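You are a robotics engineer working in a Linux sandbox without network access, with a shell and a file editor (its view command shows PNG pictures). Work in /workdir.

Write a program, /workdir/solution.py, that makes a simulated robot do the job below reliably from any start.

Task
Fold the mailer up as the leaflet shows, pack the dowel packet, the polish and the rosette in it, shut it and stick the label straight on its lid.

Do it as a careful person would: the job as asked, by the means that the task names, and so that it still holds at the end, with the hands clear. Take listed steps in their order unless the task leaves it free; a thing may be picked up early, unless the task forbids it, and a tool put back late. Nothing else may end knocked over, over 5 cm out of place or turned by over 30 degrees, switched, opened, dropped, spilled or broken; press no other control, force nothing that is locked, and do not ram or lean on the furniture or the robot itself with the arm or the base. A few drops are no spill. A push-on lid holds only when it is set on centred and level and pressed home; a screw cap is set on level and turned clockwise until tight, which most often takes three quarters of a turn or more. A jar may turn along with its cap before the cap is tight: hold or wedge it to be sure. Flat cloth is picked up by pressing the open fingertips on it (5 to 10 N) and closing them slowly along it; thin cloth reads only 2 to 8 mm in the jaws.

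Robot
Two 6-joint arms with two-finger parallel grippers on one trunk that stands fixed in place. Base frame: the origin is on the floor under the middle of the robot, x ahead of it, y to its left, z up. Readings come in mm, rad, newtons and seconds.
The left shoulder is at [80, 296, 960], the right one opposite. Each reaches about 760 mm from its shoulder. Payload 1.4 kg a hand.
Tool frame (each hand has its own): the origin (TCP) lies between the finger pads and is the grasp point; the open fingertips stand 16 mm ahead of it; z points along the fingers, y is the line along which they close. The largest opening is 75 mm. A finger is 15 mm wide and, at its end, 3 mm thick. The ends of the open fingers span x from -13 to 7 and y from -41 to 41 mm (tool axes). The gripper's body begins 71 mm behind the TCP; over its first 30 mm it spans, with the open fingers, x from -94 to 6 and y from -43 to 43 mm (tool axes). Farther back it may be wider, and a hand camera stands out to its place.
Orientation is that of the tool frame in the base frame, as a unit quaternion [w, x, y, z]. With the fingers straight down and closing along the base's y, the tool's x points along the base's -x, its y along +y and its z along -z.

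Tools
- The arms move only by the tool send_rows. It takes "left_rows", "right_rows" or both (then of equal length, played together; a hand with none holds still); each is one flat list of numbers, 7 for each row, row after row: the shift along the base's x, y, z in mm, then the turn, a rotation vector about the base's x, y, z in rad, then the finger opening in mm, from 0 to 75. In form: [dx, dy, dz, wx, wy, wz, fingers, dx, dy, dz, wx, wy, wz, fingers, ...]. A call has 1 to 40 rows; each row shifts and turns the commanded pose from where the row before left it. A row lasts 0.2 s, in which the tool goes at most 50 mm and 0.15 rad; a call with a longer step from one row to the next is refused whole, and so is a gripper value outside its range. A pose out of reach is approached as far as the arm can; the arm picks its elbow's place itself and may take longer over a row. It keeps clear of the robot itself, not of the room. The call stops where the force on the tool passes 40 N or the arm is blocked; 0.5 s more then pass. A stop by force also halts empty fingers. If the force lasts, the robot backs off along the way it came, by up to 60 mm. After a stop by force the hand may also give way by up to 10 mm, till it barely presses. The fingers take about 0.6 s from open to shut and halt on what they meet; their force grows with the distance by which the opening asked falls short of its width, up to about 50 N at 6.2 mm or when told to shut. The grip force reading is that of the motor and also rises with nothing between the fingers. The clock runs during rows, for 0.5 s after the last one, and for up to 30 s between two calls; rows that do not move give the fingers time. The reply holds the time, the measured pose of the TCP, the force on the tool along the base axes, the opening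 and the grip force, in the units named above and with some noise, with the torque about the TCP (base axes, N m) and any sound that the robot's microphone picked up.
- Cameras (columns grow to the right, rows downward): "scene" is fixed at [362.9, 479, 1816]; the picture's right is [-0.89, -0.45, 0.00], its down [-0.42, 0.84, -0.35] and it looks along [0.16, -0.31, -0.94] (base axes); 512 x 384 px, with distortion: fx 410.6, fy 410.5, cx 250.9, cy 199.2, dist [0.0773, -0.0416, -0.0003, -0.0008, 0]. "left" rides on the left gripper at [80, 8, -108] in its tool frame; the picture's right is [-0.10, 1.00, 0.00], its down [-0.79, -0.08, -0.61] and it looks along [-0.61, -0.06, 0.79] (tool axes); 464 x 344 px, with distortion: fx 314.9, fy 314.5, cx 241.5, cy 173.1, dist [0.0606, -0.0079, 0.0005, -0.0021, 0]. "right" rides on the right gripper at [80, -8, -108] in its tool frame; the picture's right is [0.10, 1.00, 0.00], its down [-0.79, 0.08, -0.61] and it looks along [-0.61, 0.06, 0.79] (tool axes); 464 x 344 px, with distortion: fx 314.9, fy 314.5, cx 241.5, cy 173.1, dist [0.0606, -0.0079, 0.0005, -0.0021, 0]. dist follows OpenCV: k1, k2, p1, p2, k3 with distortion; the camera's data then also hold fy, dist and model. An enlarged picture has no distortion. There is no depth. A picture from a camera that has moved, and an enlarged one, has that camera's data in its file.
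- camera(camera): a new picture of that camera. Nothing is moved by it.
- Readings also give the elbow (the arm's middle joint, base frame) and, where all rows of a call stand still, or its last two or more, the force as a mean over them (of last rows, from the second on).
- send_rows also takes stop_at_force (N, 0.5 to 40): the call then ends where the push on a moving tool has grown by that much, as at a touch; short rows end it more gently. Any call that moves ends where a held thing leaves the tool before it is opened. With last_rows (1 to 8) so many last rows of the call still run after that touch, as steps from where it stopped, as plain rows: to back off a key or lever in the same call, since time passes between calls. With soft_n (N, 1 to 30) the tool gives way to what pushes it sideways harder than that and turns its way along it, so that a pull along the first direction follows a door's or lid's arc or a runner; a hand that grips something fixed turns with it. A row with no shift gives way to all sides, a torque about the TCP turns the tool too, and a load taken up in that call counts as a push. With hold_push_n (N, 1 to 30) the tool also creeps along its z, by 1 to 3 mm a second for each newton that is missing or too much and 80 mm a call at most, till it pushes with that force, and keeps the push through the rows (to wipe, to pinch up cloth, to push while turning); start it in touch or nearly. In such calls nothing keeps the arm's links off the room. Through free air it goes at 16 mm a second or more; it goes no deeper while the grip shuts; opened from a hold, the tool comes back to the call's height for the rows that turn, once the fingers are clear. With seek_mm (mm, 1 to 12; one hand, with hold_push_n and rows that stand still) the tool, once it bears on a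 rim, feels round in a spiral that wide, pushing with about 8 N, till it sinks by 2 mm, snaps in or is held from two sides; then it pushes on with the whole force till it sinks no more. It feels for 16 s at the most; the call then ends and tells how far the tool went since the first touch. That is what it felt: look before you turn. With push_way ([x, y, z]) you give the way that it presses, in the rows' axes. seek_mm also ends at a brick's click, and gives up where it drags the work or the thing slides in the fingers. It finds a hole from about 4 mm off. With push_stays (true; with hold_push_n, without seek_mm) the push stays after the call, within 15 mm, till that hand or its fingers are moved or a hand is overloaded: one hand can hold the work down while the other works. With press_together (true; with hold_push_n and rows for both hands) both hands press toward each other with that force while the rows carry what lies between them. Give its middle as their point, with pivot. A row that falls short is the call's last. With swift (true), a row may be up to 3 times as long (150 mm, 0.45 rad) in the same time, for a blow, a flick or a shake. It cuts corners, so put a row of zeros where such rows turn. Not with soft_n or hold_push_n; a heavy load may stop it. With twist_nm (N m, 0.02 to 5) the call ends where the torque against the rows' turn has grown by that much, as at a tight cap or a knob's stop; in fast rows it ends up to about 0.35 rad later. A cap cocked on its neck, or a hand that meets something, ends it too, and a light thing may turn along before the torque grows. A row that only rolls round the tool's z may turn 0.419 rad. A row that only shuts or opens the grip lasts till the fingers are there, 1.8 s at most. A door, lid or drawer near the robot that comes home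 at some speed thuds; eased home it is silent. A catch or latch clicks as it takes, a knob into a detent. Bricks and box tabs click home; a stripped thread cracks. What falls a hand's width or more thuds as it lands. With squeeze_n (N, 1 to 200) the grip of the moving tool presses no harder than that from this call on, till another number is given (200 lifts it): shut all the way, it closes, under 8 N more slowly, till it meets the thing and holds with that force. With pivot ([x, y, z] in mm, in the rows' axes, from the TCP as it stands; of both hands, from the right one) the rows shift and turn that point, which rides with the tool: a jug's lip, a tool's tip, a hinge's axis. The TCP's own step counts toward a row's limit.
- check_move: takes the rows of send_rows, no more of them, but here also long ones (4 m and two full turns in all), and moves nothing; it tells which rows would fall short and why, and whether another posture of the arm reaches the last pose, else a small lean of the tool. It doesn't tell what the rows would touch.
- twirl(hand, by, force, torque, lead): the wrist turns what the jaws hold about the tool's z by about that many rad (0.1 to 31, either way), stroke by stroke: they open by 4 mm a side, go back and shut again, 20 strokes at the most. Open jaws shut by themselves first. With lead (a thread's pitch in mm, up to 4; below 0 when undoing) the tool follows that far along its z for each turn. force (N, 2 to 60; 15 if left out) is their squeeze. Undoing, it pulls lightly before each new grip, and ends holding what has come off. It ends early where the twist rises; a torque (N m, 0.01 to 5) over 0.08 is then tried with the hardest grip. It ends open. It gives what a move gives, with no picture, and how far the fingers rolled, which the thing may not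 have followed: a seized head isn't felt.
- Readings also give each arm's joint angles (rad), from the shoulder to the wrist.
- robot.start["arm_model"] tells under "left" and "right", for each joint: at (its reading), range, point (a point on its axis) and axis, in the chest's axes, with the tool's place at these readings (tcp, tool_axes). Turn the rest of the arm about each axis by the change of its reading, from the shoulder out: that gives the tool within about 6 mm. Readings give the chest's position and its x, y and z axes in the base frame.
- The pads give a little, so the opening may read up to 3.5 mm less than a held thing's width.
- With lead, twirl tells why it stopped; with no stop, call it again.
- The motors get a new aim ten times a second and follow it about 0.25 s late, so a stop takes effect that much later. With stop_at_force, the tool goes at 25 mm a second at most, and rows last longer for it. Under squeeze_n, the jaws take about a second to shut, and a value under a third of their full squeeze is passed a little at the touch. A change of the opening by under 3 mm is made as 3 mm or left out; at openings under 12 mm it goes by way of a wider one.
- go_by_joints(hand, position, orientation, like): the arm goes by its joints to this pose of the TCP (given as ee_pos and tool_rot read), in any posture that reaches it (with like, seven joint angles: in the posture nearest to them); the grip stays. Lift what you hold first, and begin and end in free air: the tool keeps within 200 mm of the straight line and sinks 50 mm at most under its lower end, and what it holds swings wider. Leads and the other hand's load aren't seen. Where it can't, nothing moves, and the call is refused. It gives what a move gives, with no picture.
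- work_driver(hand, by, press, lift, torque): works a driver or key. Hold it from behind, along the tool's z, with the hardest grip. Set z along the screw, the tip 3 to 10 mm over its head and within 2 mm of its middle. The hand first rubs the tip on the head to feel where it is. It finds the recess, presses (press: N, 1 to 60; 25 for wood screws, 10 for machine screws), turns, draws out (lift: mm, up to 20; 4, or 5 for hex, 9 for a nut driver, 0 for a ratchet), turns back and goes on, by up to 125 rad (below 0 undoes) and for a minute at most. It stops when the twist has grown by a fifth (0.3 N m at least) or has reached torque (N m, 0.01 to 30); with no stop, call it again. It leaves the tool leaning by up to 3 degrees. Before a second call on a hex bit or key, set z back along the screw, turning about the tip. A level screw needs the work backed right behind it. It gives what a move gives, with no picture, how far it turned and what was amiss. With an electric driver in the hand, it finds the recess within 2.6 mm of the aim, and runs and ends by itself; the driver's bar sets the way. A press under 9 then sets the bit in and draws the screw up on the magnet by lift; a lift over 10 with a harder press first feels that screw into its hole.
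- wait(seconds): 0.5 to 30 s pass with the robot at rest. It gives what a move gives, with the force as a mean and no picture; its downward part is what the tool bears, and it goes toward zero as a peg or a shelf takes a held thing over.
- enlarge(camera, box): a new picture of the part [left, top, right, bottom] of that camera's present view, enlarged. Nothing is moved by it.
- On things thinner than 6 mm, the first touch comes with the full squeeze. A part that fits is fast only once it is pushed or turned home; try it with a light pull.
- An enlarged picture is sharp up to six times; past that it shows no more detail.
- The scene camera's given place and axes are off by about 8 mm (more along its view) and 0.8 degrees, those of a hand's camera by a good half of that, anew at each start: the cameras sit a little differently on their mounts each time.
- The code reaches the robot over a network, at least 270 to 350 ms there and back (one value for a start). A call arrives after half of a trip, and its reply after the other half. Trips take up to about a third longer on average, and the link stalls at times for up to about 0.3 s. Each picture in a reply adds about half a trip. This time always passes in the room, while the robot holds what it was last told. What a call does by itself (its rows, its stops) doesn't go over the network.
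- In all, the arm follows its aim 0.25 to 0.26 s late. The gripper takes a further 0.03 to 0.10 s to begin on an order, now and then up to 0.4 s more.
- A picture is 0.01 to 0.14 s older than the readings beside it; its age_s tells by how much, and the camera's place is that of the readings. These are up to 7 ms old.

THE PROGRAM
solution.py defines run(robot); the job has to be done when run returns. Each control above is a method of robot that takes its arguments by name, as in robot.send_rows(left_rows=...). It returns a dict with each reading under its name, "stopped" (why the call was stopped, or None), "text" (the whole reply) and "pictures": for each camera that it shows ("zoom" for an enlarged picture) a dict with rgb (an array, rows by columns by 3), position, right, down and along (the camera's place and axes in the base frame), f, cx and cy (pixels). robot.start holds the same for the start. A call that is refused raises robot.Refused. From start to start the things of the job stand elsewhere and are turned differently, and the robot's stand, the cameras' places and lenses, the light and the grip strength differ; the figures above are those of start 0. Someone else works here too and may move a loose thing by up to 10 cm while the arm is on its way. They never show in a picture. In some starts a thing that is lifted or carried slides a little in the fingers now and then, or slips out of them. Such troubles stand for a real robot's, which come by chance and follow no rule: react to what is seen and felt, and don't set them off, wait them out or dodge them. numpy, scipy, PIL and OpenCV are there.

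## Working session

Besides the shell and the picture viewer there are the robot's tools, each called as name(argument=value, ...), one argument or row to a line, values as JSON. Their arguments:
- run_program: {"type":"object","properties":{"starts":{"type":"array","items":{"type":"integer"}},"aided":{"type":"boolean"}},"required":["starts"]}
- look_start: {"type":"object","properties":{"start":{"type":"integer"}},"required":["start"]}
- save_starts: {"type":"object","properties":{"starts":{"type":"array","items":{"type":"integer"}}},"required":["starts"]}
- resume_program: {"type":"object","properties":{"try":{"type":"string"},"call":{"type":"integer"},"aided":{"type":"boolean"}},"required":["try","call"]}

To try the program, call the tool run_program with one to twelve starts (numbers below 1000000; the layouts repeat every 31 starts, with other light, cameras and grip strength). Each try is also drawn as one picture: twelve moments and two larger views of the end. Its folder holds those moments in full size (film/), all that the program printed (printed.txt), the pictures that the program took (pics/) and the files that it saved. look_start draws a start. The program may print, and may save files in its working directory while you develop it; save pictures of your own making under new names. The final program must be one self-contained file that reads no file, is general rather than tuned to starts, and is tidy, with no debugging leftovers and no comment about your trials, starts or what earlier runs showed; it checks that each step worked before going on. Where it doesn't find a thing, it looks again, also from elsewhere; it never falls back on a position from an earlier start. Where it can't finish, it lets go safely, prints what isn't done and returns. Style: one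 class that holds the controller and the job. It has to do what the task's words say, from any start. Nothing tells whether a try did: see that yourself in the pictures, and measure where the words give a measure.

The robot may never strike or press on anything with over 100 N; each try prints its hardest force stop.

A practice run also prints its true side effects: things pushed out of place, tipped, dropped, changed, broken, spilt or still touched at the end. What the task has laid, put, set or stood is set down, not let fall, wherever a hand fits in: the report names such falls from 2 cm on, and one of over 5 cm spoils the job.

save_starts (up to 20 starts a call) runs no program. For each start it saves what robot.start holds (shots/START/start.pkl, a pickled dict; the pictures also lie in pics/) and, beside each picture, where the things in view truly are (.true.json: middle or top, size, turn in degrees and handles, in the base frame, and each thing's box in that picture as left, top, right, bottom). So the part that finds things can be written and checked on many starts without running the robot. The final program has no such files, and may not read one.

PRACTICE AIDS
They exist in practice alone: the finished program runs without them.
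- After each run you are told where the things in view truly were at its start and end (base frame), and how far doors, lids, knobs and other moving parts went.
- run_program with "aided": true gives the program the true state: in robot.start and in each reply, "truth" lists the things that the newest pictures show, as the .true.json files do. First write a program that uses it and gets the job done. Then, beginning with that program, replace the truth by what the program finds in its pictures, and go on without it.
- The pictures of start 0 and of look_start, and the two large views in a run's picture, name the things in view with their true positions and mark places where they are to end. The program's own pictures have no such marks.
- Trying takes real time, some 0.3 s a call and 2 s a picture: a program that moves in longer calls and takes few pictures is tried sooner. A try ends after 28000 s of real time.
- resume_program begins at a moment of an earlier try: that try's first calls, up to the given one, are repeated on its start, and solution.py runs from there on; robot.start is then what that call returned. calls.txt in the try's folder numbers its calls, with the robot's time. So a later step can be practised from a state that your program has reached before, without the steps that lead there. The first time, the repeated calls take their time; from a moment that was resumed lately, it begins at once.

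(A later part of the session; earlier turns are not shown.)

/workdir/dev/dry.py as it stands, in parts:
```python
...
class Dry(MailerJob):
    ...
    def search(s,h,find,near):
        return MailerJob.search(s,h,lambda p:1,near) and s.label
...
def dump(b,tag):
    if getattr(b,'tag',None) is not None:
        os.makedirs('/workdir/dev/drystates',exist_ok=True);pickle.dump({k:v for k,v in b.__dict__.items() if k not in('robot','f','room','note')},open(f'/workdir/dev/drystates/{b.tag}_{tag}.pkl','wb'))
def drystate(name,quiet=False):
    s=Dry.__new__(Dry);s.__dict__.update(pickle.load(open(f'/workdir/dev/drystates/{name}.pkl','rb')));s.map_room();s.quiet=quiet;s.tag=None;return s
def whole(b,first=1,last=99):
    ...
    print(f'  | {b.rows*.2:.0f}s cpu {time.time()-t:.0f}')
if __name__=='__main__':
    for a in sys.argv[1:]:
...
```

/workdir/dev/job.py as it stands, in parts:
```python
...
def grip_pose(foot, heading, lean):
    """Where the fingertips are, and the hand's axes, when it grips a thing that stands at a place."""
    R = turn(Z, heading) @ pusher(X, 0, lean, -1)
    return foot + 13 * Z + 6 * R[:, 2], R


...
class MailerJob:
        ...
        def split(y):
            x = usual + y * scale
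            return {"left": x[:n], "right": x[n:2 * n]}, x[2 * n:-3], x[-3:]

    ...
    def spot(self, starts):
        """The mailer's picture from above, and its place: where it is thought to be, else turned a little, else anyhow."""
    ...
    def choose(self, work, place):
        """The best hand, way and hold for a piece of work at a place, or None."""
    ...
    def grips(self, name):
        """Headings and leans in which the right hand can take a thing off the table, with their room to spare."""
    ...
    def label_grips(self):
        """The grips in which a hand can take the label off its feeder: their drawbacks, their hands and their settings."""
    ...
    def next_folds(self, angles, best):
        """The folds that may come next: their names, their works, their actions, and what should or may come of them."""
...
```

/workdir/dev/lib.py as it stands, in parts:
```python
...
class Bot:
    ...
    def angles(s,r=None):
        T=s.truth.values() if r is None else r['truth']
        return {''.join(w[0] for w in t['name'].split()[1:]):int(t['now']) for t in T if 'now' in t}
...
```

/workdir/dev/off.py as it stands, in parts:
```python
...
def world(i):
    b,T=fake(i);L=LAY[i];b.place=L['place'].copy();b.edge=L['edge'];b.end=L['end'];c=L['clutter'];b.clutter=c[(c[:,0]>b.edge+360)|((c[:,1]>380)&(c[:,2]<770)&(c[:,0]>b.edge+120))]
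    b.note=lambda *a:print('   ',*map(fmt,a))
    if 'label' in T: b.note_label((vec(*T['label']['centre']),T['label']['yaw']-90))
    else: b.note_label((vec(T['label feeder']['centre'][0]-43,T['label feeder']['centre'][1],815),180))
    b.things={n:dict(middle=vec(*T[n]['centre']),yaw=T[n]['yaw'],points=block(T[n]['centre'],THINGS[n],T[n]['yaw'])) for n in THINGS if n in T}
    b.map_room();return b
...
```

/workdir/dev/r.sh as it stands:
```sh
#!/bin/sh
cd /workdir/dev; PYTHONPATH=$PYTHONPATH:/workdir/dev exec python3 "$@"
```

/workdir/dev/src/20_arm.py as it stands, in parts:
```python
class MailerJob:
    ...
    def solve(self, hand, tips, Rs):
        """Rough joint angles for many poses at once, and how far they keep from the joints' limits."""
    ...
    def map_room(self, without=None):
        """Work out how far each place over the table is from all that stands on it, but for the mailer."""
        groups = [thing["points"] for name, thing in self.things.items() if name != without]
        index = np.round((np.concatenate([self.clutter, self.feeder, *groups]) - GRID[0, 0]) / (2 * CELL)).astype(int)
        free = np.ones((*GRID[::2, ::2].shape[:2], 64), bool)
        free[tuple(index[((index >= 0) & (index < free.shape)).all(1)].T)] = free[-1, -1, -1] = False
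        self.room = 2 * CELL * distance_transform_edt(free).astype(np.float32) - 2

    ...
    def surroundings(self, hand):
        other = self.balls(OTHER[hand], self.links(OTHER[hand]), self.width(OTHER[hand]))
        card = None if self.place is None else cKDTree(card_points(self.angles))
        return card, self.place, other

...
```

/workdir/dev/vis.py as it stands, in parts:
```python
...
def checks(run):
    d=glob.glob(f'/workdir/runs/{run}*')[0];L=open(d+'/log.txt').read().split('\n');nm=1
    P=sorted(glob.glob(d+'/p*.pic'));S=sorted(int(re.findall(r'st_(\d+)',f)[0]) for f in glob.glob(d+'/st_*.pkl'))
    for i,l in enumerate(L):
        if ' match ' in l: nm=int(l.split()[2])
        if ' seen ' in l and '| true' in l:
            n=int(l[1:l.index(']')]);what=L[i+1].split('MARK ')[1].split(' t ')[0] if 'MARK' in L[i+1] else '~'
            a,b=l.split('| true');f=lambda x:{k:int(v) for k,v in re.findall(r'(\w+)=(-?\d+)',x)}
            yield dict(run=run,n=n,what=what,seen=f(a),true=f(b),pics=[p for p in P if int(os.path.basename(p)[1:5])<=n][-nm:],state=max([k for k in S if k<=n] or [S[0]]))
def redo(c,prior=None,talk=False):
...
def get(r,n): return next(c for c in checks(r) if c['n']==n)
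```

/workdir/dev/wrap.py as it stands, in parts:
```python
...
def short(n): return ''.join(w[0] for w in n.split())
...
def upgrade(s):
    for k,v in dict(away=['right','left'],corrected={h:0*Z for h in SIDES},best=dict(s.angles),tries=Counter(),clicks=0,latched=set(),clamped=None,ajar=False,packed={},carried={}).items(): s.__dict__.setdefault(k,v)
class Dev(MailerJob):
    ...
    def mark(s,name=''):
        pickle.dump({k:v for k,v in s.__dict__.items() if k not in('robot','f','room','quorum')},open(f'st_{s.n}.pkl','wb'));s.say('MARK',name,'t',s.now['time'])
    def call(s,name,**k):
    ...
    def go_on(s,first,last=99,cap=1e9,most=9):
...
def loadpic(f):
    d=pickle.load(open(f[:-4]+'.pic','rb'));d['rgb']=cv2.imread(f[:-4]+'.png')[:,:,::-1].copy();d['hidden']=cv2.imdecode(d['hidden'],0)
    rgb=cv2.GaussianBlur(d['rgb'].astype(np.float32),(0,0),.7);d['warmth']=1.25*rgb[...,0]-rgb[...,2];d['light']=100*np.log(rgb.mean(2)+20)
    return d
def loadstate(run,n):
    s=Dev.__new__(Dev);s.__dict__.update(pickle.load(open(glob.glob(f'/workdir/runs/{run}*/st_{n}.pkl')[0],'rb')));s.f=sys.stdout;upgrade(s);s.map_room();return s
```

```bash
cd /workdir/dev; ls ../runs/102_start59 | head -30; ls ../runs/102_start59 | wc -l; for d in ../runs/102_* ../runs/101_*; do echo $d $(ls $d | wc -l) $(du -sm $d | cut -f1); done; df -h /workdir | tail -1; du -sm /workdir/runs
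```

```text
calls.txt
film.png
log.txt
p0003s.pic
p0003s.png
p0004s.pic
p0004s.png
p0005s.pic
p0005s.png
p0006s.pic
p0006s.png
p0008l.pic
p0008l.png
p0010l.pic
p0010l.png
p0012l.pic
p0012l.png
p0014l.pic
p0014l.png
p0016l.pic
p0016l.png
p0018l.pic
p0018l.png
p0020l.pic
p0020l.png
p0022l.pic
p0022l.png
p0024l.pic
p0024l.png
p0026l.pic
343
../runs/102_start36 373 50
../runs/102_start37 205 48
../runs/102_start51 393 49
../runs/102_start53 187 24
../runs/102_start54 525 63
../runs/102_start59 343 41
../runs/102_start61 199 23
../runs/102_start65 235 27
../runs/102_start66 391 52
../runs/102_start69 648 193
../runs/102_start71 476 140
../runs/102_start74 366 97
../runs/101_start36 207 56
../runs/101_start37 149 35
../runs/101_start51 169 54
../runs/101_start53 154 50
../runs/101_start54 227 49
../runs/101_start59 131 28
../runs/101_start61 190 56
../runs/101_start65 175 52
../runs/101_start66 186 58
../runs/101_start69 165 50
../runs/101_start71 158 21
../runs/101_start74 190 59
/dev/vda        252G  7.0G   75G   9% /
5281	/workdir/runs
```

```bash
cd /workdir/dev; for s in 59 36 66 74 71 69 54 51 37; do echo $s: $(ls ../runs/102_start${s}*/ | grep -c st_); done; for s in 59 36 66; do grep -n "seen" ../runs/102_start$s/log.txt | tail -4 | cut -c1-230; done; cat off.py | head -60
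```

```text
59: 0
36: 0
66: 0
74: 29
71: 47
69: 63
54: 0
51: 0
37: 14
449:[674] seen [431.7, 235.1, -87.4] fw=89 bw=88 l=19 lfe=89 rfe=94 lbe=89 rbe=95 low=89 row=18 lwt=86 rwt=43 liw=92 riw=1 | true fw=88 lfe=89 low=89 lwt=80 liw=98 l=17 t=0 (([437.0, 245.0, 743.0], -87.0), ([433.0, 245.0, 741.0], 
454:[676] seen [431.6, 235.1, -87.4] fw=89 bw=88 l=19 lfe=89 rfe=94 lbe=89 rbe=95 low=89 row=19 lwt=86 rwt=42 liw=92 riw=1 | true fw=88 lfe=89 low=89 lwt=80 liw=98 l=17 t=0 (([437.0, 245.0, 743.0], -87.0), ([433.0, 245.0, 741.0], 
459:[678] seen [431.6, 235.1, -87.4] fw=90 bw=88 l=19 lfe=89 rfe=94 lbe=89 rbe=95 low=89 row=19 lwt=86 rwt=41 liw=92 riw=1 | true fw=88 lfe=89 low=89 lwt=80 liw=98 l=17 t=0 (([437.0, 245.0, 743.0], -87.0), ([433.0, 245.0, 741.0], 
464:[680] seen [431.5, 235.1, -87.4] fw=90 bw=88 l=19 lfe=89 rfe=94 lbe=89 rbe=95 low=89 row=19 lwt=86 rwt=40 liw=92 riw=1 | true fw=88 lfe=89 low=89 lwt=80 liw=98 l=17 t=0 (([437.0, 245.0, 743.0], -87.0), ([433.0, 245.0, 741.0], 
504:[788] seen [470.7, 133.1, -96.9] fw=89 bw=90 l=14 lfe=89 rfe=95 lbe=89 rbe=88 low=89 row=32 lwt=86 rwt=26 liw=92 riw=1 | true  (([485.0, 132.0, 743.0], -97.0), ([481.0, 132.0, 741.0], -97.0)) 0.1
509:[790] seen [470.7, 133.0, -96.9] fw=89 bw=90 l=14 lfe=89 rfe=95 lbe=89 rbe=88 low=89 row=32 lwt=86 rwt=26 liw=92 riw=1 | true  (([485.0, 132.0, 743.0], -97.0), ([481.0, 132.0, 741.0], -97.0)) 0.1
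514:[792] seen [470.8, 133.0, -96.9] fw=89 bw=90 l=14 lfe=89 rfe=95 lbe=89 rbe=88 low=89 row=32 lwt=86 rwt=26 liw=92 riw=1 | true  (([485.0, 132.0, 743.0], -97.0), ([481.0, 132.0, 741.0], -97.0)) 0.5
519:[794] seen [470.7, 133.1, -96.9] fw=89 bw=90 l=14 lfe=89 rfe=95 lbe=89 rbe=88 low=89 row=32 lwt=86 rwt=26 liw=92 riw=1 | true  (([485.0, 132.0, 743.0], -97.0), ([481.0, 132.0, 741.0], -97.0)) 0.1
459:[730] seen [400.1, 236.9, -81.0] fw=89 bw=87 l=16 lfe=89 rfe=85 lbe=89 rbe=91 low=89 row=39 lwt=86 rwt=15 liw=92 riw=1 | true lfe=89 low=89 lwt=82 liw=96 lbe=89 lw=-1 (([405.0, 237.0, 743.0], -81.0), ([402.0, 237.0, 741.0], -8
464:[732] seen [400.2, 236.9, -81.0] fw=89 bw=87 l=16 lfe=89 rfe=85 lbe=89 rbe=92 low=89 row=39 lwt=86 rwt=16 liw=92 riw=1 | true lfe=89 low=89 lwt=82 liw=96 lbe=89 lw=-1 (([405.0, 237.0, 743.0], -81.0), ([402.0, 237.0, 741.0], -8
469:[734] seen [400.2, 236.9, -81.0] fw=89 bw=87 l=16 lfe=89 rfe=85 lbe=89 rbe=92 low=89 row=39 lwt=86 rwt=16 liw=92 riw=1 | true lfe=89 low=89 lwt=82 liw=96 lbe=89 lw=-1 (([405.0, 237.0, 743.0], -81.0), ([402.0, 237.0, 741.0], -8
474:[736] seen [400.1, 236.9, -81.0] fw=89 bw=87 l=16 lfe=89 rfe=85 lbe=89 rbe=91 low=89 row=39 lwt=86 rwt=16 liw=92 riw=1 | true lfe=89 low=89 lwt=82 liw=96 lbe=89 lw=-1 (([405.0, 237.0, 743.0], -81.0), ([402.0, 237.0, 741.0], -8
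from wrap import *
class Fake:
    class Refused(Exception): pass
    def __init__(s,i): s.start=pickle.load(open(f'/workdir/shots/{i}/start.pkl','rb'))
    def camera(s,camera): return dict(pictures={camera:dict(s.start['pictures'][camera])})
    def enlarge(s,camera,box):
        p=dict(s.start['pictures'][camera]);p['rgb']=p['rgb'];return dict(pictures={'zoom':p})
def fake(i):
    b=MailerJob(Fake(i));T=json.load(open(glob.glob(f'/workdir/shots/{i}/pics/*scene*.true.json')[0]))
    return b,{t['name']:t for t in (T if isinstance(T,list) else T['things'])}
def sheet(ims,n,name='a'):
    ims=list(ims)
    while len(ims)%n: ims.append(ims[0]*0)
    cv2.imwrite(f'/workdir/pics/{name}.png',np.vstack([np.hstack(ims[i:i+n]) for i in range(0,len(ims),n)]))
LAY=pickle.load(open('/workdir/dev/layouts.pkl','rb'))
def world(i):
    b,T=fake(i);L=LAY[i];b.place=L['place'].copy();b.edge=L['edge'];b.end=L['end'];c=L['clutter'];b.clutter=c[(c[:,0]>b.edge+360)|((c[:,1]>380)&(c[:,2]<770)&(c[:,0]>b.edge+120))]
    b.note=lambda *a:print('   ',*map(fmt,a))
    if 'label' in T: b.note_label((vec(*T['label']['centre']),T['label']['yaw']-90))
    else: b.note_label((vec(T['label feeder']['centre'][0]-43,T['label feeder']['centre'][1],815),180))
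    b.things={n:dict(middle=vec(*T[n]['centre']),yaw=T[n]['yaw'],points=block(T[n]['centre'],THINGS[n],T[n]['yaw'])) for n in THINGS if n in T}
    b.map_room();return b
def diag(b,w,place,room=None,top=3):
    M,o=box_frame(place)
    for hand in SIDES:
        q,sl=b.solve(hand,o+w['tip']@M.T,M@w['R']);balls=b.balls(hand,q,w['opening'])
        G=np.stack([b.gaps(balls[:,i],c,place,touch=TOUCH) for i,c in enumerate(w['cards'])],1)
        sp=np.minimum(G.min((1,2)),80*sl.min(1)-2.6)
        for i in np.argsort(-sp)[:top]:
            s_,k=np.unravel_index(G[i].argmin(),G[i].shape);lo,hi=b.chain[hand]['range'].T;j=sl[i].argmin()
            print(hand,i,w.get('settings',[0]*999)[i],'gap',G[i].min().round(1),'stop',s_,'ball',k,HAND[k].tolist() if k<len(HAND) else ARM[k-len(HAND)],'at',((balls[i,s_,k]-o)@M).round(),'slack',sl[i].min().round(2),'stop',j,'joint',np.minimum(q[i,j]-lo,hi-q[i,j]).argmin())
        if w['holds']: print('  holds for',OTHER[hand],len(b.rate(OTHER[hand],w['holds'],place)[0]),'of',len(w['holds']['tip']))
def diag2(b,work,place,top=4):
    holds=work['holds'];M,origin=box_frame(place)
    for hand in SIDES:
        k,spare,balls=b.rate(hand,work,place)
        if not len(k): continue
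        j,free,others=b.rate(OTHER[hand],holds,place)
        if not len(j): continue
        for i in np.argsort(-(np.minimum(spare,15)-work['cost'][k]))[:top]:
            path,radii=balls[i].reshape(-1,3),np.tile(RADII,len(balls[i]))
            D=(cdist(others[:,0].reshape(-1,3),path)-radii).reshape(len(j),len(RADII),-1)-RADII[None,:,None]
            ap=D.min((1,2));n=ap.argmax();a,c=np.unravel_index(D[n].argmin(),D[n].shape)
            press=needed_press(holds["tip"][j,0],holds["opening"][j,0],work['tip'][k[i]],work['force'][k[i]])
            print(hand,work['settings'][k[i]],'apart',ap[n].round(1),'holder ball',a,'worker stop,ball',divmod(c,len(RADII)),'press',press[n].round(1),press.min().round(1),holds['tip'][j[n],0].round(),holds['R'][j[n],0][:,2].round(2))
def overlay(b,pic,fit,i=0,k=2):
    im=cv2.resize(pic['rgb'][:,:,::-1],None,fx=k,fy=k,interpolation=cv2.INTER_CUBIC).copy();eye,R=fit['cameras'][i]
    e=b.outline(pic,eye,R,panel_frames(fit['angles']));o,c=b.evidence(pic,e,2)
    for uv,kind,h in zip(e['uv'],e['kind'],c.max(1)):
        cv2.circle(im,tuple(int(v) for v in (uv+.5)*k),2,[(0,255,0),(255,255,0),(255,0,255)][kind] if h>1 else (0,0,255),-1)
    return im
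```

```bash
cd /workdir/dev; cat > /tmp/t1.py <<'E'
from dry import *
import time,re
def seen(run,n):
    L=[l for l in open(glob.glob(f'/workdir/runs/{run}*/log.txt')[0]) if ' seen [' in l and int(l[1:l.index(']')])<=n][-1]
    place=np.array(json.loads(re.search(r'seen (\[.*?\])',L).group(1)))
    d=dict(re.findall(r'(\w+)=(-?\d+)',L.split('|')[0]))
    return place,{k:float(d.get(short(k),0)) for k in NAMES[1:]}
if __name__=='__main__':
  for run,n in (('102_start59',613),('102_start36',748),('102_start66',694),('102_start74',630)):
    s=loadstate('102_start74',630)
    s.place,s.angles=seen(run,n);w=world(int(run.split('start')[1])%31);s.edge,s.end,s.clutter,s.things,s.feeder=w.edge,w.end,w.clutter,w.things,w.feeder;s.map_room()
    print(run,n,s.place.round(),{short(k):round(v) for k,v in s.angles.items() if abs(v)>1},s.latched)
    b=Dry(s,quiet=True)
    for i in range(4):
        folds=b.next_folds(b.angles,b.best)
        for name,lay,act,out in folds:
            t=time.time();w=lay();p=b.choose(w,b.place)
            print('   ',name,p and (p['hand'],round(p['score'],1),p['settings']),round(time.time()-t,1))
        if not folds: break
        b.angles={**b.angles,**folds[0][3][0]};b.tries[folds[0][0]]+=1
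E
timeout 560 ./r.sh /tmp/t1.py 2>&1 | tail -40; cat /tmp/dry6.txt
```

```text
102_start59 613 [411. 210. -94.] {'fw': 90, 'bw': 86, 'l': 19, 'lfe': 89, 'rfe': 94, 'lbe': 89, 'rbe': 95, 'low': 89, 'row': 21, 'lwt': 86, 'rwt': 72, 'liw': 92, 'riw': 3} {'left'}
    lean the lid back ('right', np.float64(10.1), (3.625, 45, 40, 30, -1)) 5.9
    roll the right outer wall ('right', np.float64(6.5), (2.119047619047619, -4, 0, -25, 1)) 4.2
    seat the right wall ('left', np.float64(13.5), (1.5, 15, 0, 1)) 0.0
    seat the right wall ('left', np.float64(13.5), (1.5, 15, 0, 1)) 0.0
102_start36 748 [468. 128. -97.] {'fw': 88, 'bw': 89, 'l': 14, 'lfe': 89, 'rfe': 94, 'lbe': 89, 'rbe': 82, 'low': 89, 'row': 18, 'lwt': 86, 'rwt': 73, 'liw': 92, 'riw': 8} {'left'}
    lean the lid back ('right', np.float64(10.1), (3.625, 45, 40, 30, -1)) 6.1
    roll the right outer wall ('right', np.float64(4.8), (2.7857142857142856, -12, 0, -25, 1)) 3.8
    seat the right wall ('left', np.float64(13.5), (1.5, 15, 0, 1)) 0.0
    seat the right wall ('left', np.float64(13.5), (1.5, 15, 0, 1)) 0.0
102_start66 694 [399. 232. -82.] {'fw': 89, 'bw': 84, 'l': 20, 'lfe': 89, 'rfe': 84, 'lbe': 89, 'rbe': 97, 'low': 89, 'row': 18, 'lwt': 86, 'rwt': 73, 'liw': 92, 'riw': 6} {'left'}
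    lean the lid back ('left', np.float64(10.7), (1.125, -45, 40, 0, 1)) 6.1
    roll the right outer wall ('right', np.float64(6.0), (2.7857142857142856, -12, 0, -25, 1)) 4.6
    seat the right wall ('left', np.float64(13.5), (1.5, 15, 0, 1)) 0.0
    seat the right wall ('left', np.float64(13.5), (1.5, 15, 0, 1)) 0.0
102_start74 630 [413. 179. -89.] {'fw': 91, 'bw': 84, 'l': 23, 'lfe': 89, 'rfe': 89, 'lbe': 89, 'rbe': 90, 'low': 89, 'row': 19, 'lwt': 86, 'rwt': 73, 'liw': 92, 'riw': 6} {'left'}
    lean the lid back ('right', np.float64(9.9), (3.625, 45, 40, 30, -1)) 5.5
    roll the right outer wall ('right', np.float64(6.7), (2.119047619047619, -4, 0, -25, 1)) 4.5
    seat the right wall ('left', np.float64(13.5), (1.5, 15, 0, 1)) 0.0
    seat the right wall ('left', np.float64(13.5), (1.5, 15, 0, 1)) 0.0
6  @2[539, 134, 9]  ltl:l 8  tutb:l 13  putbw:l 10  rtbw:l -0  rtfw:r 2
```

```bash
cd /workdir/dev; ls drystates | grep futt | tr '\n' ' '; cat > /tmp/t2.py <<'E'
from dry import *
for n in sys.argv[1:]:
    try: b=drystate(n+'_futt',True)
    except Exception as e: print(n,e);continue
    upgrade(b);b.clicks=2
    print(n,b.place.round(),end=' ');whole(b,2,5)
    print('    ',{short(k):(v[:,:2].min(0).round().tolist(),v[:,:2].max(0).round().tolist()) for k,v in b.packed.items()})
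E
timeout 500 ./r.sh /tmp/t2.py 0 1 2 10 16 17 23 2>&1 | tail -40; cat /tmp/dry6.txt
```

```text
12_futt.pkl 16_futt.pkl 17_futt.pkl 18_futt.pkl 19_futt.pkl 20_futt.pkl 21_futt.pkl 22_futt.pkl 24_futt.pkl 25_futt.pkl 26_futt.pkl 29_futt.pkl 30_futt.pkl 4_futt.pkl 6_futt.pkl 7_futt.pkl 0 [Errno 2] No such file or directory: '/workdir/dev/drystates/0_futt.pkl'
1 [Errno 2] No such file or directory: '/workdir/dev/drystates/1_futt.pkl'
2 [Errno 2] No such file or directory: '/workdir/dev/drystates/2_futt.pkl'
10 [Errno 2] No such file or directory: '/workdir/dev/drystates/10_futt.pkl'
16 [ 580.  -61. -443.]  <ptdp> <ptp> FAIL the rosette is out of reach ['pack', 'pack_work']  | 1548s cpu 5
     {'dp': ([-61.0, -15.0], [-23.0, 42.0]), 'p': ([14.0, 1.0], [59.0, 46.0])}
17 [461. 211. -93.]  @1[446, 136, -93] <ptdp> <ptp> <ptr>  | 1553s cpu 16
     {'dp': ([-62.0, -2.0], [-0.0, 44.0]), 'p': ([19.0, 0.0], [63.0, 45.0]), 'r': ([-11.0, -38.0], [31.0, 4.0])}
23 [Errno 2] No such file or directory: '/workdir/dev/drystates/23_futt.pkl'
6  @2[539, 134, 9]  ltl:l 8  tutb:l 13  putbw:l 10  rtbw:l -0  rtfw:r 2
```

```bash
cd /workdir/dev; cat vis.py; grep -n "SPOTS" src/*.py | head; grep -n -A12 "^def grip_pose" src/10_head.py
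```

```text
from wrap import *
import re
def checks(run):
    d=glob.glob(f'/workdir/runs/{run}*')[0];L=open(d+'/log.txt').read().split('\n');nm=1
    P=sorted(glob.glob(d+'/p*.pic'));S=sorted(int(re.findall(r'st_(\d+)',f)[0]) for f in glob.glob(d+'/st_*.pkl'))
    for i,l in enumerate(L):
        if ' match ' in l: nm=int(l.split()[2])
        if ' seen ' in l and '| true' in l:
            n=int(l[1:l.index(']')]);what=L[i+1].split('MARK ')[1].split(' t ')[0] if 'MARK' in L[i+1] else '~'
            a,b=l.split('| true');f=lambda x:{k:int(v) for k,v in re.findall(r'(\w+)=(-?\d+)',x)}
            yield dict(run=run,n=n,what=what,seen=f(a),true=f(b),pics=[p for p in P if int(os.path.basename(p)[1:5])<=n][-nm:],state=max([k for k in S if k<=n] or [S[0]]))
def redo(c,prior=None,talk=False):
    s=loadstate(c['run'],c['state']);pics=[loadpic(p) for p in c['pics']]
    s.place,s.angles=pics[0]['place'],dict(prior or pics[0]['angles']);out=()
    if c['what'] not in('~','relocated') and not c['what'].startswith('STEP'):
        for nf in (s.next_folds,s.next_flaps):
            s.tries.clear()
            for f in nf(pics[0]['angles'],s.best):
                if f[0]==c['what']: out=f[3]
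    q=iter(pics[1:]);s.park=lambda*a:None;s.zoom=lambda*a:pics[0];s.look=lambda*a:next(q)
    def over(names,tried):
        if len(tried)+1>=len(pics): return False
        tried.append(('left',0));return True
    s.look_over=over;s.note=s.say if talk else lambda*a:None
    s.inspect(*out);return s
def draw(s,pics,fit):
    out=[]
    for pic,(eye,R) in zip(pics,fit['cameras']):
        im=cv2.resize(pic['rgb'][:,:,::-1],(512,384));k=np.array([512/pic['rgb'].shape[1],384/pic['rgb'].shape[0]])
        e=s.outline(pic,eye,R,panel_frames(fit['angles']));n=sum(o[1] for o in out)
        for uv,h in zip(e['uv'],fit['hit'][n:]): cv2.circle(im,tuple((uv*k).astype(int).tolist()),1,(0,255,0) if h>.4 else (0,0,255),-1)
        out.append((im,len(e['uv'])))
    return [o[0] for o in out]
def show(rows):
    w=max(map(len,rows));cv2.imwrite('/workdir/pics/a.png',np.vstack([np.hstack(r+[0*r[0]]*(w-len(r))) for r in rows]))
def spied(c,**k):
    fits=[];m=MailerJob.match
    def match(s,pics,*a): f=m(s,pics,*a);fits.append((list(pics),f));return f
    MailerJob.match=match
    try: s=redo(c,**k)
    finally: MailerJob.match=m
    return s,fits
def get(r,n): return next(c for c in checks(r) if c['n']==n)
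src/10_head.py:102:SPOTS = {"dowel packet": ((-65, 44), (-1, 1)), "polish": ((65, 45), (1, 1)), "rosette": ((7, -34), (0, -1))}
src/60_fold.py:336:        choices, (corner, outward) = [], np.array(SPOTS[name])
176:def grip_pose(foot, heading, lean):
177-    """Where the fingertips are, and the hand's axes, when it grips a thing that stands at a place."""
178-    R = turn(Z, heading) @ pusher(X, 0, lean, -1)
179-    return foot + 13 * Z + 6 * R[:, 2], R
180-
181-
182-def leaning(rng, most, count):
183-    """Random axes of a hand that points down or leans by up to so much."""
184-    angles = rng.uniform((0, 0, -180), (360, most, 180), (count, 3))
185-    return Rotation.from_euler("ZYZ", angles, degrees=True).as_matrix() @ DOWN
186-
187-
188-def levers(tcp, R, points, axes):
```

```bash
cd /workdir/dev; cat > /tmp/t3.py <<'E'
from dry import *
for i in range(31):
    b=world(i)
    print(i,b.edge,[(short(n),t['middle'][:2].round().tolist(),len(b.grips(n)[0])) for n,t in b.things.items()],len(b.label_grips()))
E
timeout 500 ./r.sh /tmp/t3.py 2>&1 | tail -40; cat /tmp/dry6.txt
```

```text
0 351.46947857432343 [('dp', [528.0, -150.0], 18), ('p', [403.0, -51.0], 132), ('r', [433.0, -177.0], 130)] 80
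1 240.01010253403223 [('dp', [489.0, -181.0], 22), ('p', [289.0, 29.0], 61), ('r', [411.0, 48.0], 95)] 90
2 295.70386169408505 [('dp', [486.0, -127.0], 17), ('p', [577.0, -267.0], 61), ('r', [497.0, -211.0], 113)] 78
3 246.8436841093519 [('dp', [416.0, -77.0], 23), ('p', [312.0, -64.0], 73), ('r', [365.0, -210.0], 115)] 87
4 251.49184260393548 [('dp', [423.0, -262.0], 15), ('p', [312.0, -166.0], 75), ('r', [521.0, -19.0], 21)] 68
5 234.47308206185835 [('dp', [448.0, -356.0], 16), ('p', [374.0, -182.0], 110), ('r', [472.0, -220.0], 48)] 75
6 345.7742499922883 [('dp', [600.0, -232.0], 5), ('p', [555.0, -124.0], 55), ('r', [458.0, -257.0], 121)] 81
7 291.51979022496636 [('dp', [465.0, -73.0], 16), ('p', [536.0, -162.0], 97), ('r', [645.0, -182.0], 16)] 82
8 298.1766638763331 [('dp', [451.0, -295.0], 16), ('p', [580.0, -364.0], 51), ('r', [368.0, -238.0], 129)] 75
9 348.75489275427816 [('dp', [436.0, -54.0], 24), ('p', [465.0, -309.0], 121), ('r', [579.0, -40.0], 16)] 49
10 190.40530858967065 [('dp', [433.0, -173.0], 18), ('p', [339.0, -17.0], 23), ('r', [326.0, -126.0], 87)] 44
11 184.82904512030905 [('dp', [456.0, -343.0], 20), ('p', [267.0, -242.0], 34), ('r', [278.0, -345.0], 44)] 15
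12 280.2279042377246 [('dp', [520.0, -202.0], 16), ('p', [445.0, -51.0], 109), ('r', [403.0, -236.0], 115)] 83
13 349.41632189317096 [('dp', [433.0, -241.0], 24), ('p', [593.0, -209.0], 43), ('r', [488.0, -105.0], 107)] 74
14 345.47717464060736 [('dp', [465.0, -183.0], 17), ('p', [407.0, 65.0], 96), ('r', [558.0, 75.0], 6)] 72
15 299.3877754130613 [('dp', [508.0, -231.0], 16), ('p', [417.0, -259.0], 118), ('r', [415.0, 15.0], 117)] 88
16 195.54542368555332 [('dp', [304.0, -257.0], 10), ('p', [306.0, -358.0], 63), ('r', [253.0, -99.0], 0)] 5
17 398.5583200859048 [('dp', [459.0, -54.0], 19), ('p', [529.0, -101.0], 77), ('r', [648.0, -33.0], 1)] 20
18 290.96691541637995 [('dp', [656.0, -238.0], 2), ('p', [384.0, -311.0], 125), ('r', [382.0, -111.0], 76)] 62
19 294.661112429335 [('dp', [496.0, -379.0], 17), ('p', [410.0, -307.0], 119), ('r', [542.0, -204.0], 53)] 86
20 243.95209762227677 [('dp', [427.0, -198.0], 22), ('p', [323.0, -365.0], 87), ('r', [418.0, -281.0], 110)] 65
21 344.11288661156766 [('dp', [525.0, -164.0], 19), ('p', [439.0, -222.0], 127), ('r', [471.0, -72.0], 109)] 85
22 300.97955311243174 [('dp', [417.0, -260.0], 25), ('p', [374.0, -143.0], 127), ('r', [642.0, -25.0], 2)] 82
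23 242.31199429008592 [('dp', [478.0, -183.0], 16), ('p', [430.0, -56.0], 93), ('r', [337.0, -178.0], 98)] 91
24 393.8472744879015 [('dp', [597.0, -274.0], 7), ('p', [470.0, -72.0], 129), ('r', [588.0, -77.0], 24)] 40
25 262.0 [('dp', [350.0, -192.0], 15), ('p', [409.0, -105.0], 111), ('r', [372.0, -21.0], 122)] 83
26 293.60905154049556 [('dp', [472.0, -109.0], 9), ('p', [390.0, -149.0], 126), ('r', [388.0, -258.0], 126)] 70
27 239.72944418263427 [('dp', [474.0, -159.0], 15), ('p', [300.0, 80.0], 67), ('r', [367.0, -98.0], 115)] 89
28 291.92909564898105 [('dp', [395.0, -216.0], 17), ('p', [432.0, -56.0], 110), ('r', [511.0, 61.0], 21)] 76
29 242.98648046217585 [('dp', [345.0, -182.0], 16), ('p', [383.0, -37.0], 107), ('r', [463.0, -198.0], 107)] 87
30 296.76824680591784 [('dp', [432.0, -64.0], 16), ('p', [417.0, -188.0], 116), ('r', [528.0, -118.0], 74)] 90
6  @2[539, 134, 9]  ltl:l 8  tutb:l 13  putbw:l 10  rtbw:l -0  rtfw:r 2 @1[389, 89, -81]  titlbe:l 3  titlfe:l 14  titrbe:r 10  titrfe:r 14
```

```bash
cd /workdir/dev; cat > /tmp/t4.py <<'E'
from dry import *
b=world(16);name='rosette';print(b.label,b.feeder.min(0),b.feeder.max(0),b.place)
thing=b.things[name]
found = np.array(list(product(thing["yaw"] + np.arange(0, 360, 15), range(-30, 61, 5))))
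tips, Rs = (np.array(part) for part in zip(*(grip_pose(thing["middle"] * [1, 1, 0] + TABLE * Z, *grip) for grip in found)))
q, slack = b.solve("right", np.stack([tips, tips + 70 * Z], 1), Rs[:, None])
b.map_room(without=name)
balls=b.balls("right", q, 72.0)
gaps = b.gaps(balls, *b.surroundings("right")[:2]) + 9 * (np.arange(len(RADII)) < 6)
sp=np.minimum(gaps.min((1, 2)), 60 * slack.min(1) - 3)
for i in np.argsort(-sp)[:12]:
    s_,k=np.unravel_index(gaps[i].argmin(),gaps[i].shape)
    print(found[i],gaps[i].min().round(1),slack[i].min().round(2),s_,k,balls[i,s_,k].round())
E
./r.sh /tmp/t4.py; ls /workdir/shots/16/pics; grep -n -A22 "def gaps" src/*.py | cut -d- -f3- | head -60
```

```text
(array([ 340., -133.,  815.]), -152.0) [ 290.5979494  -193.07492455  740.        ] [458.64242427 -32.55052105 815.        ] [ 445.42318842  209.03296233 -135.5608471 ]
[  8. -10.] -4.1 0.63 0 21 [193. -17. 814.]
[  8. -15.] -4.8 0.56 0 21 [192. -12. 806.]
[  8. -20.] -5.4 0.48 0 21 [192.  -7. 798.]
[68. 20.] -5.8 0.0 0 21 [ 191. -126.  851.]
[  8. -25.] -5.8 0.41 0 21 [191.  -4. 789.]
[  8. -30.] -6.2 0.33 0 21 [191.  -1. 780.]
[-22.  25.] -6.3 0.52 0 10 [ 289. -131.  805.]
[-7. 30.] -6.9 0.49 0 12 [ 298. -105.  815.]
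[-22.  20.] -7.6 0.6 0 10 [ 290. -127.  806.]
[-7. 25.] -7.7 0.56 0 12 [ 298. -100.  815.]
[ 8. -5.] -8.1 0.7 0 10 [296. -81. 806.]
[-7. 50.] -8.5 0.27 0 12 [ 295. -126.  811.]
000_left.json
000_left.png
000_left.true.json
000_right.json
000_right.png
000_right.true.json
000_scene.json
000_scene.png
000_scene.true.json
src/10_head.py:363:def gaps_between(balls, path):
    """How near each ball of an arm, in one or many postures, comes to those of another arm along its path."""
    distances = [(cdist(other, balls.reshape(-1, 3)) - RADII[:, None]).min(0) for other in path]
    return np.min(distances, 0).reshape(balls.shape[:-1]) - RADII


def limited(v, most):
    return v * min(1, most / (np.linalg.norm(v) + 1e-9))


def span(rest):
    """How far a crease that rests at an angle bends on before it gives way."""
    return max(rest, 0) * (1 / KEEPS - 1) + GIVE


def spring(name, rest, angle):
    """The moment with which a crease resists at an angle."""
    return PANELS[name]["moment"] * np.clip((angle - rest) / span(rest), 0.02, 1)


def sprung(angle):
    """The angle to which a crease springs back from this one."""
    return KEEPS * (angle - GIVE)

src/20_arm.py:290:    def gaps(self, balls, card=None, place=None, other=None, touch=0.0):
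        """Each ball's distance from the table, the card, the robot's body, the other things and the other arm."""
        gap = np.hypot(np.maximum(balls[..., 2] - TABLE, 0), np.maximum(self.edge - balls[..., 0], 0))
        if card is not None:
            M, origin = box_frame(place)
            gap = np.minimum(gap, card.query((balls - origin) @ M, distance_upper_bound=100)[0] - CARD / 2)
        gap += touch
        gap[..., :UPPER_ARM] = np.minimum(gap[..., :UPPER_ARM], self.clearance(balls[..., :UPPER_ARM, :]))
        if other is not None:
            gap = np.minimum(gap, (cdist(balls.reshape(-1, 3), other) - RADII).min(1).reshape(gap.shape))
        return gap - RADII

    def surroundings(self, hand):
        other = self.balls(OTHER[hand], self.links(OTHER[hand]), self.width(OTHER[hand]))
        card = None if self.place is None else cKDTree(card_points(self.angles))
        return card, self.place, other

    def free_route(self, hand, goal, opening, load, wanted):
        """Postures that lead to a goal round whatever is in the way: two trees grow toward each other."""
        start, around = self.aim[hand], self.surroundings(hand)
        low, high = self.chain[hand]["range"].T + [[0.1], [-0.1]]
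        low[2] += 0.45
```

View /workdir/shots/16/pics/000_scene.png

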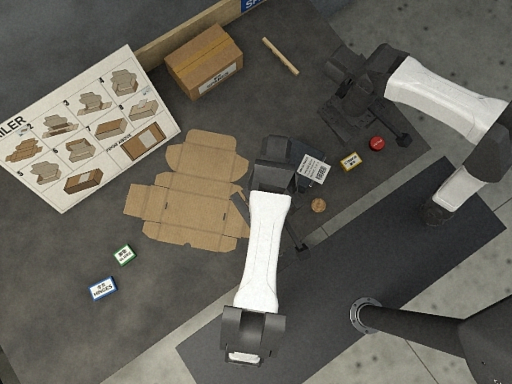

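```bash
cd /workdir/dev; cat > /tmp/t5.py <<'E'
from vis import *
for r,ns in (('102_start69',None),):
    for c in checks(r):
        if 800<c['n']<900:
            try:
                s=redo(c);print(c['n'],c['what'],'old',c['seen'].get('t'),'new',round(s.angles['tuck']),'true',c['true'].get('t'),c['true'].get('l'),round(s.angles['lid']))
            except Exception as e: print(c['n'],repr(e))
E
timeout 500 ./r.sh /tmp/t5.py 2>&1 | tail -20; cat /tmp/dry6.txt; grep -n "seen\|match\|FAIL" ../runs/102_start37/log.txt | cut -c1-200 | sed -n 8,24p
```

```text
836 fold the tuck old 72 new 24 true 26 6 10
871 fold the left wing old 71 new 72 true 26 6 8
6  @2[539, 134, 9]  ltl:l 8  tutb:l 13  putbw:l 10  rtbw:l -0  rtfw:r 2 @1[389, 89, -81]  titlbe:l 3  titlfe:l 14  titrbe:r 10  titrfe:r 14  stbwu:l 13  stfwu:l 11  ltlow:l 7  ctlow:l 4  ltrow:r 11  ctrow:r 8  rtlow:l -1  rtrow:r 4  stlw:l 14  stlw:l 13  strw:l 14  strw:l 14 <futt> <ptdp> <ptp>60:[142] match 1 91.9 621.7 ['back wall', 'front wall']
61:[145] match 2 85.6 1055.5 []
62:[145] seen [557.0, 146.8, 1.0] fw=25 l=17 | true fw=20 lfe=0 bw=0 low=0 l=16 t=1 (([549.0, 148.0, 743.0], 1.0), ([549.0, 144.0, 742.0], 1.0)) 1.5
86:[181] match 1 85.7 539.2 []
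87:[181] seen [557.4, 148.1, 1.1] fw=25 bw=31 l=17 | true t=-1 (([550.0, 149.0, 743.0], 1.0), ([550.0, 145.0, 741.0], 1.0)) 1.5
112:[214] match 1 89.2 420.4 []
113:[214] seen [557.5, 148.3, 1.1] fw=23 bw=84 l=22 | true  (([550.0, 149.0, 743.0], 1.0), ([550.0, 145.0, 742.0], 1.0)) 1.6
137:[250] match 1 90.0 391.7 []
138:[250] seen [557.9, 161.2, 5.4] fw=82 bw=83 l=22 | true  (([550.0, 162.0, 743.0], 5.0), ([551.0, 158.0, 741.0], 5.0)) 0.3
160:[279] match 1 83.5 376.5 []
161:[279] seen [557.6, 160.7, 5.4] fw=65 bw=81 l=20 lfe=83 lbe=3 row=4 | true  (([550.0, 161.0, 743.0], 5.0), ([550.0, 157.0, 741.0], 5.0)) 2.2
173:[297] match 1 65.7 279.2 ['left front ear', 'right back ear', 'left wing']
174:[299] match 2 60.1 55.0 []
175:[299] seen [447.5, 91.0, 282.7] fw=72 bw=81 l=21 lfe=1 rfe=1 lbe=2 rbe=83 lw=95 row=2 | true rfe=0 fw=81 row=0 rbe=0 bw=73 l=20 t=0 (([435.0, 86.0, 743.0], 103.0), ([439.0, 87.0, 741.0], 103.0)) 9
179:[302] FAILURE the mailer has been moved ['fold_tray', 'fold_once', 'relocate', 'slide', 'refine', 'check_unmoved']
180:[308] match 1 56.9 250.8 []
181:[308] seen [526.9, 72.8, 288.9] fw=71 bw=80 l=23 lfe=1 rfe=1 lbe=2 rbe=81 lw=94 row=2 | true  (([514.0, 67.0, 747.0], 109.0), ([518.0, 68.0, 745.0], 109.0)) 4.4
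```

```bash
cd /workdir/dev; ls ../runs/102_start37/p02[89]*.png | xargs -n1 basename | tr '\n' ' '; cat > /tmp/t6.py <<'E'
from vis import *
s=loadstate('102_start37',279)
P=sorted(glob.glob('/workdir/runs/102_start37/p029*s.pic'))
pics=[loadpic(p) for p in P]
for p,f in zip(pics,P): print(f[-10:],p['place'].round(),p['rgb'].shape,p.get('f'))
big=min(pics,key=lambda p:p['f'] if 'f' in p else p['K'][0,0])
s.place,s.angles=big['place'],dict(big['angles'])
s.zoom=lambda *a:big
print(s.spot([dict(place=s.place,angles=s.angles)])[1])
E
timeout 500 ./r.sh /tmp/t6.py 2>&1 | tail -20; cat /tmp/dry6.txt | tail -c 300
```

```text
p0280s.png p0282r.png p0293s.png p0294s.png p0295s.png p0296s.png p0297s.png p0299l.png p0293s.pic [426.  88. 103.] (384, 512, 3) 1441.4
p0294s.pic [426.  88. 103.] (384, 512, 3) 912.3
p0295s.pic [426.  88. 103.] (384, 512, 3) 1441.4
p0296s.pic [426.  88. 103.] (384, 512, 3) 912.3
p0297s.pic [426.  88. 103.] (384, 512, 3) 1441.4
[426.42551624  88.04521964 102.94292287]
tlfe:l 14  titrbe:r 10  titrfe:r 14  stbwu:l 13  stfwu:l 11  ltlow:l 7  ctlow:l 4  ltrow:r 11  ctrow:r 8  rtlow:l -1  rtrow:r 4  stlw:l 14  stlw:l 13  strw:l 14  strw:l 14 <futt> <ptdp> <ptp> <ptr>  ftt:r 12  ftlw:l 13  ftrw:r 9  ptti:r 5  ptlh:l 15 <stm> <ttl> <liotl>  :r 14 <pio>  | 2275s cpu 224
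```

```bash
cd /workdir/dev; grep -n "self.lens" src/*.py | cut -c1-170; cat > /tmp/t7.py <<'E'
from wrap import *
s=loadstate('102_start74',630)
print(sorted(((len(pickle.dumps(v)),k) for k,v in s.__dict__.items() if k not in('f','room')),reverse=True)[:8])
E
./r.sh /tmp/t7.py; cat s.py
```

```text
src/20_arm.py:7:        self.lens = robot.start["pictures"]
src/20_arm.py:29:            self.mount[hand] = R.T @ (self.lens[hand]["position"] - p), R.T @ camera_axes(self.lens[hand])
src/30_vision.py:12:        return self.lens["scene"]["position"] + fix[:3], camera_axes(self.lens["scene"]) @ exp(fix[3:])
src/30_vision.py:30:        lens, (at, R) = self.lens["scene"], self.scene_pose()
src/30_vision.py:166:            u, v = pixel((point - place) @ axes, self.lens[hand]).astype(int)
src/30_vision.py:197:                    out.append((pixel(d, self.lens[hand]) - uv) / 0.4)
src/30_vision.py:219:        lens = self.lens[hand]
[(1549111, 'lens'), (453499, 'clutter'), (38938, 'feeder'), (12177, 'sightings'), (8423, 'things'), (4908, 'truth'), (4706, 'now'), (2511, 'doubt')]
# one-line-per-try summary: s.py RUN [starts]
import sys,glob,re
for d in sorted(glob.glob(f'/workdir/runs/{sys.argv[1]}_start*')):
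    if sys.argv[2:] and d.split('start')[1] not in sys.argv[2:]: continue
    L=open(d+'/log.txt').read().split('\n');o=[]
    for l in L:
        m=re.match(r'\[(\d+)\] (.*)',l)
        if m:
            n,t=m.groups()
            if t.startswith('MARK') and 'done' not in t: o.append(''.join(w[0] for w in t[5:].split(' t ')[0].split() if w!='the').replace('r','@',t.startswith('MARK reloc'))+':'+n)
            if t.startswith('FAILURE'): o.append(f'<{n} {t[8:50]}>')
            if t.startswith('target') and not t.endswith('None'): o.append('~')
        elif re.match(r'\w[\w.]*(Error|Failure)',l): o.append('END '+l[:70])
    print(d.split('start')[1],' '.join(o).replace('~ ','~'))
```

```bash
cd /workdir/dev; python3 - <<'E'
s=open('wrap.py').read()
s=s.replace("""pickle.dump({k:v for k,v in s.__dict__.items() if k not in('robot','f','room','quorum')},open""","""pickle.dump({**{k:v for k,v in s.__dict__.items() if k not in('robot','f','room','quorum')},'clutter':s.clutter.astype(np.float32),'now':{k:v for k,v in s.now.items() if k!='pictures'},'lens':{c:{k:(v if k!='rgb' else np.zeros((*v.shape[:2],0))) for k,v in p.items()} for c,p in s.lens.items()}},open""")
open('wrap.py','w').write(s)
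E
sed -n 26,42p src/30_vision.py; sed -n 160,170p src/30_vision.py; sed -n 217,226p src/30_vision.py
cat > ../solution.py <<'E'
import os
os.environ['OMP_NUM_THREADS']=os.environ['OPENBLAS_NUM_THREADS']='1'
import sys
sys.path.insert(0,'/workdir/dev')
from wrap import *
def run(robot):
    b=Dev(robot);b.quorum=lambda t:6 if t<900 else 9 if t<1800 else 11 if t<2700 else 99
    b.watched=("fold the tuck","lean the lid back")
    b.go_on(0,cap=4400,most=5)
E
rm -f dead/*; cp -r src src_103; cat > /tmp/t7.py <<'E'
from wrap import *
os.chdir('/tmp')
s=loadstate('102_start74',630);s.mark('x');print(os.path.getsize('/tmp/st_630.pkl'))
E
./r.sh /tmp/t7.py
```

```text
        return pic

    def zoom(self, point, width):
        """An enlarged scene picture that spans about this many mm round a point."""
        lens, (at, R) = self.lens["scene"], self.scene_pose()
        size = np.array(lens["rgb"].shape[1::-1])
        half = size * np.clip(width * lens["f"] / np.linalg.norm(point - at) / size[0], 1 / 6, 1) / 2
        middle = np.clip(pixel((point - at) @ R, lens), half, size - half)
        return self.look(box=[*(middle - half), *(middle + half)])

    def robot_mask(self, pic):
        mask, own = np.zeros(pic["rgb"].shape[:2], np.uint8), pic["hand"]
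        if own:
            fix, (place, axes) = self.fix[own], self.mount[own]
            profile = [(-8, 3, 17), (-28, 7, -11), (-53, 19, -41), (-92, 27, -58), (-92, 27, -65)]
            for s, pair in product((1, -1), zip(profile, profile[1:])):
                corners = [(x, s * (self.width(own) / 2 + y), z) for back, thick, z in pair
        """The two fingertips' pixels, from pictures in which card lies behind them."""
        image = np.max([pic["warmth"] for pic in pics], 0)
        place, axes = self.mount[hand]
        found = []
        for s in (1, -1):
            point = vec(4, s * (self.width(hand) / 2 + 1.3), 16)
            u, v = pixel((point - place) @ axes, self.lens[hand]).astype(int)
            patch = cv2.resize(image[v - 30:v + 40, u - 30:u + 30], None, fx=4, fy=4, interpolation=cv2.INTER_CUBIC)
            dark = (patch < np.percentile(patch, [3, 60]).mean()).astype(np.uint8)
            _, labels, stats, _ = cv2.connectedComponentsWithStats(dark)
            ys, xs = np.nonzero(labels == 1 + np.argmax(stats[1:, cv2.CC_STAT_AREA]))
    def in_view(self, hand, points, eyes, Rs):
        """Which points fall into the part of the picture that is free of the fingers, for each of the views."""
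        lens = self.lens[hand]
        d = (points - eyes[:, None]) @ Rs
        uv = pixel(d, lens)
        return (d[..., 2] > 60) & (uv > 10).all(-1) & (uv < (2 * lens["cx"] - 20, 1.1 * lens["cy"])).all(-1)

    def survey(self, hand, count=10):
        """Photograph the flat blank from varied postures of this hand, and calibrate."""
        M, origin = box_frame(self.place)
[630] MARK x t 1970.9
308852
```

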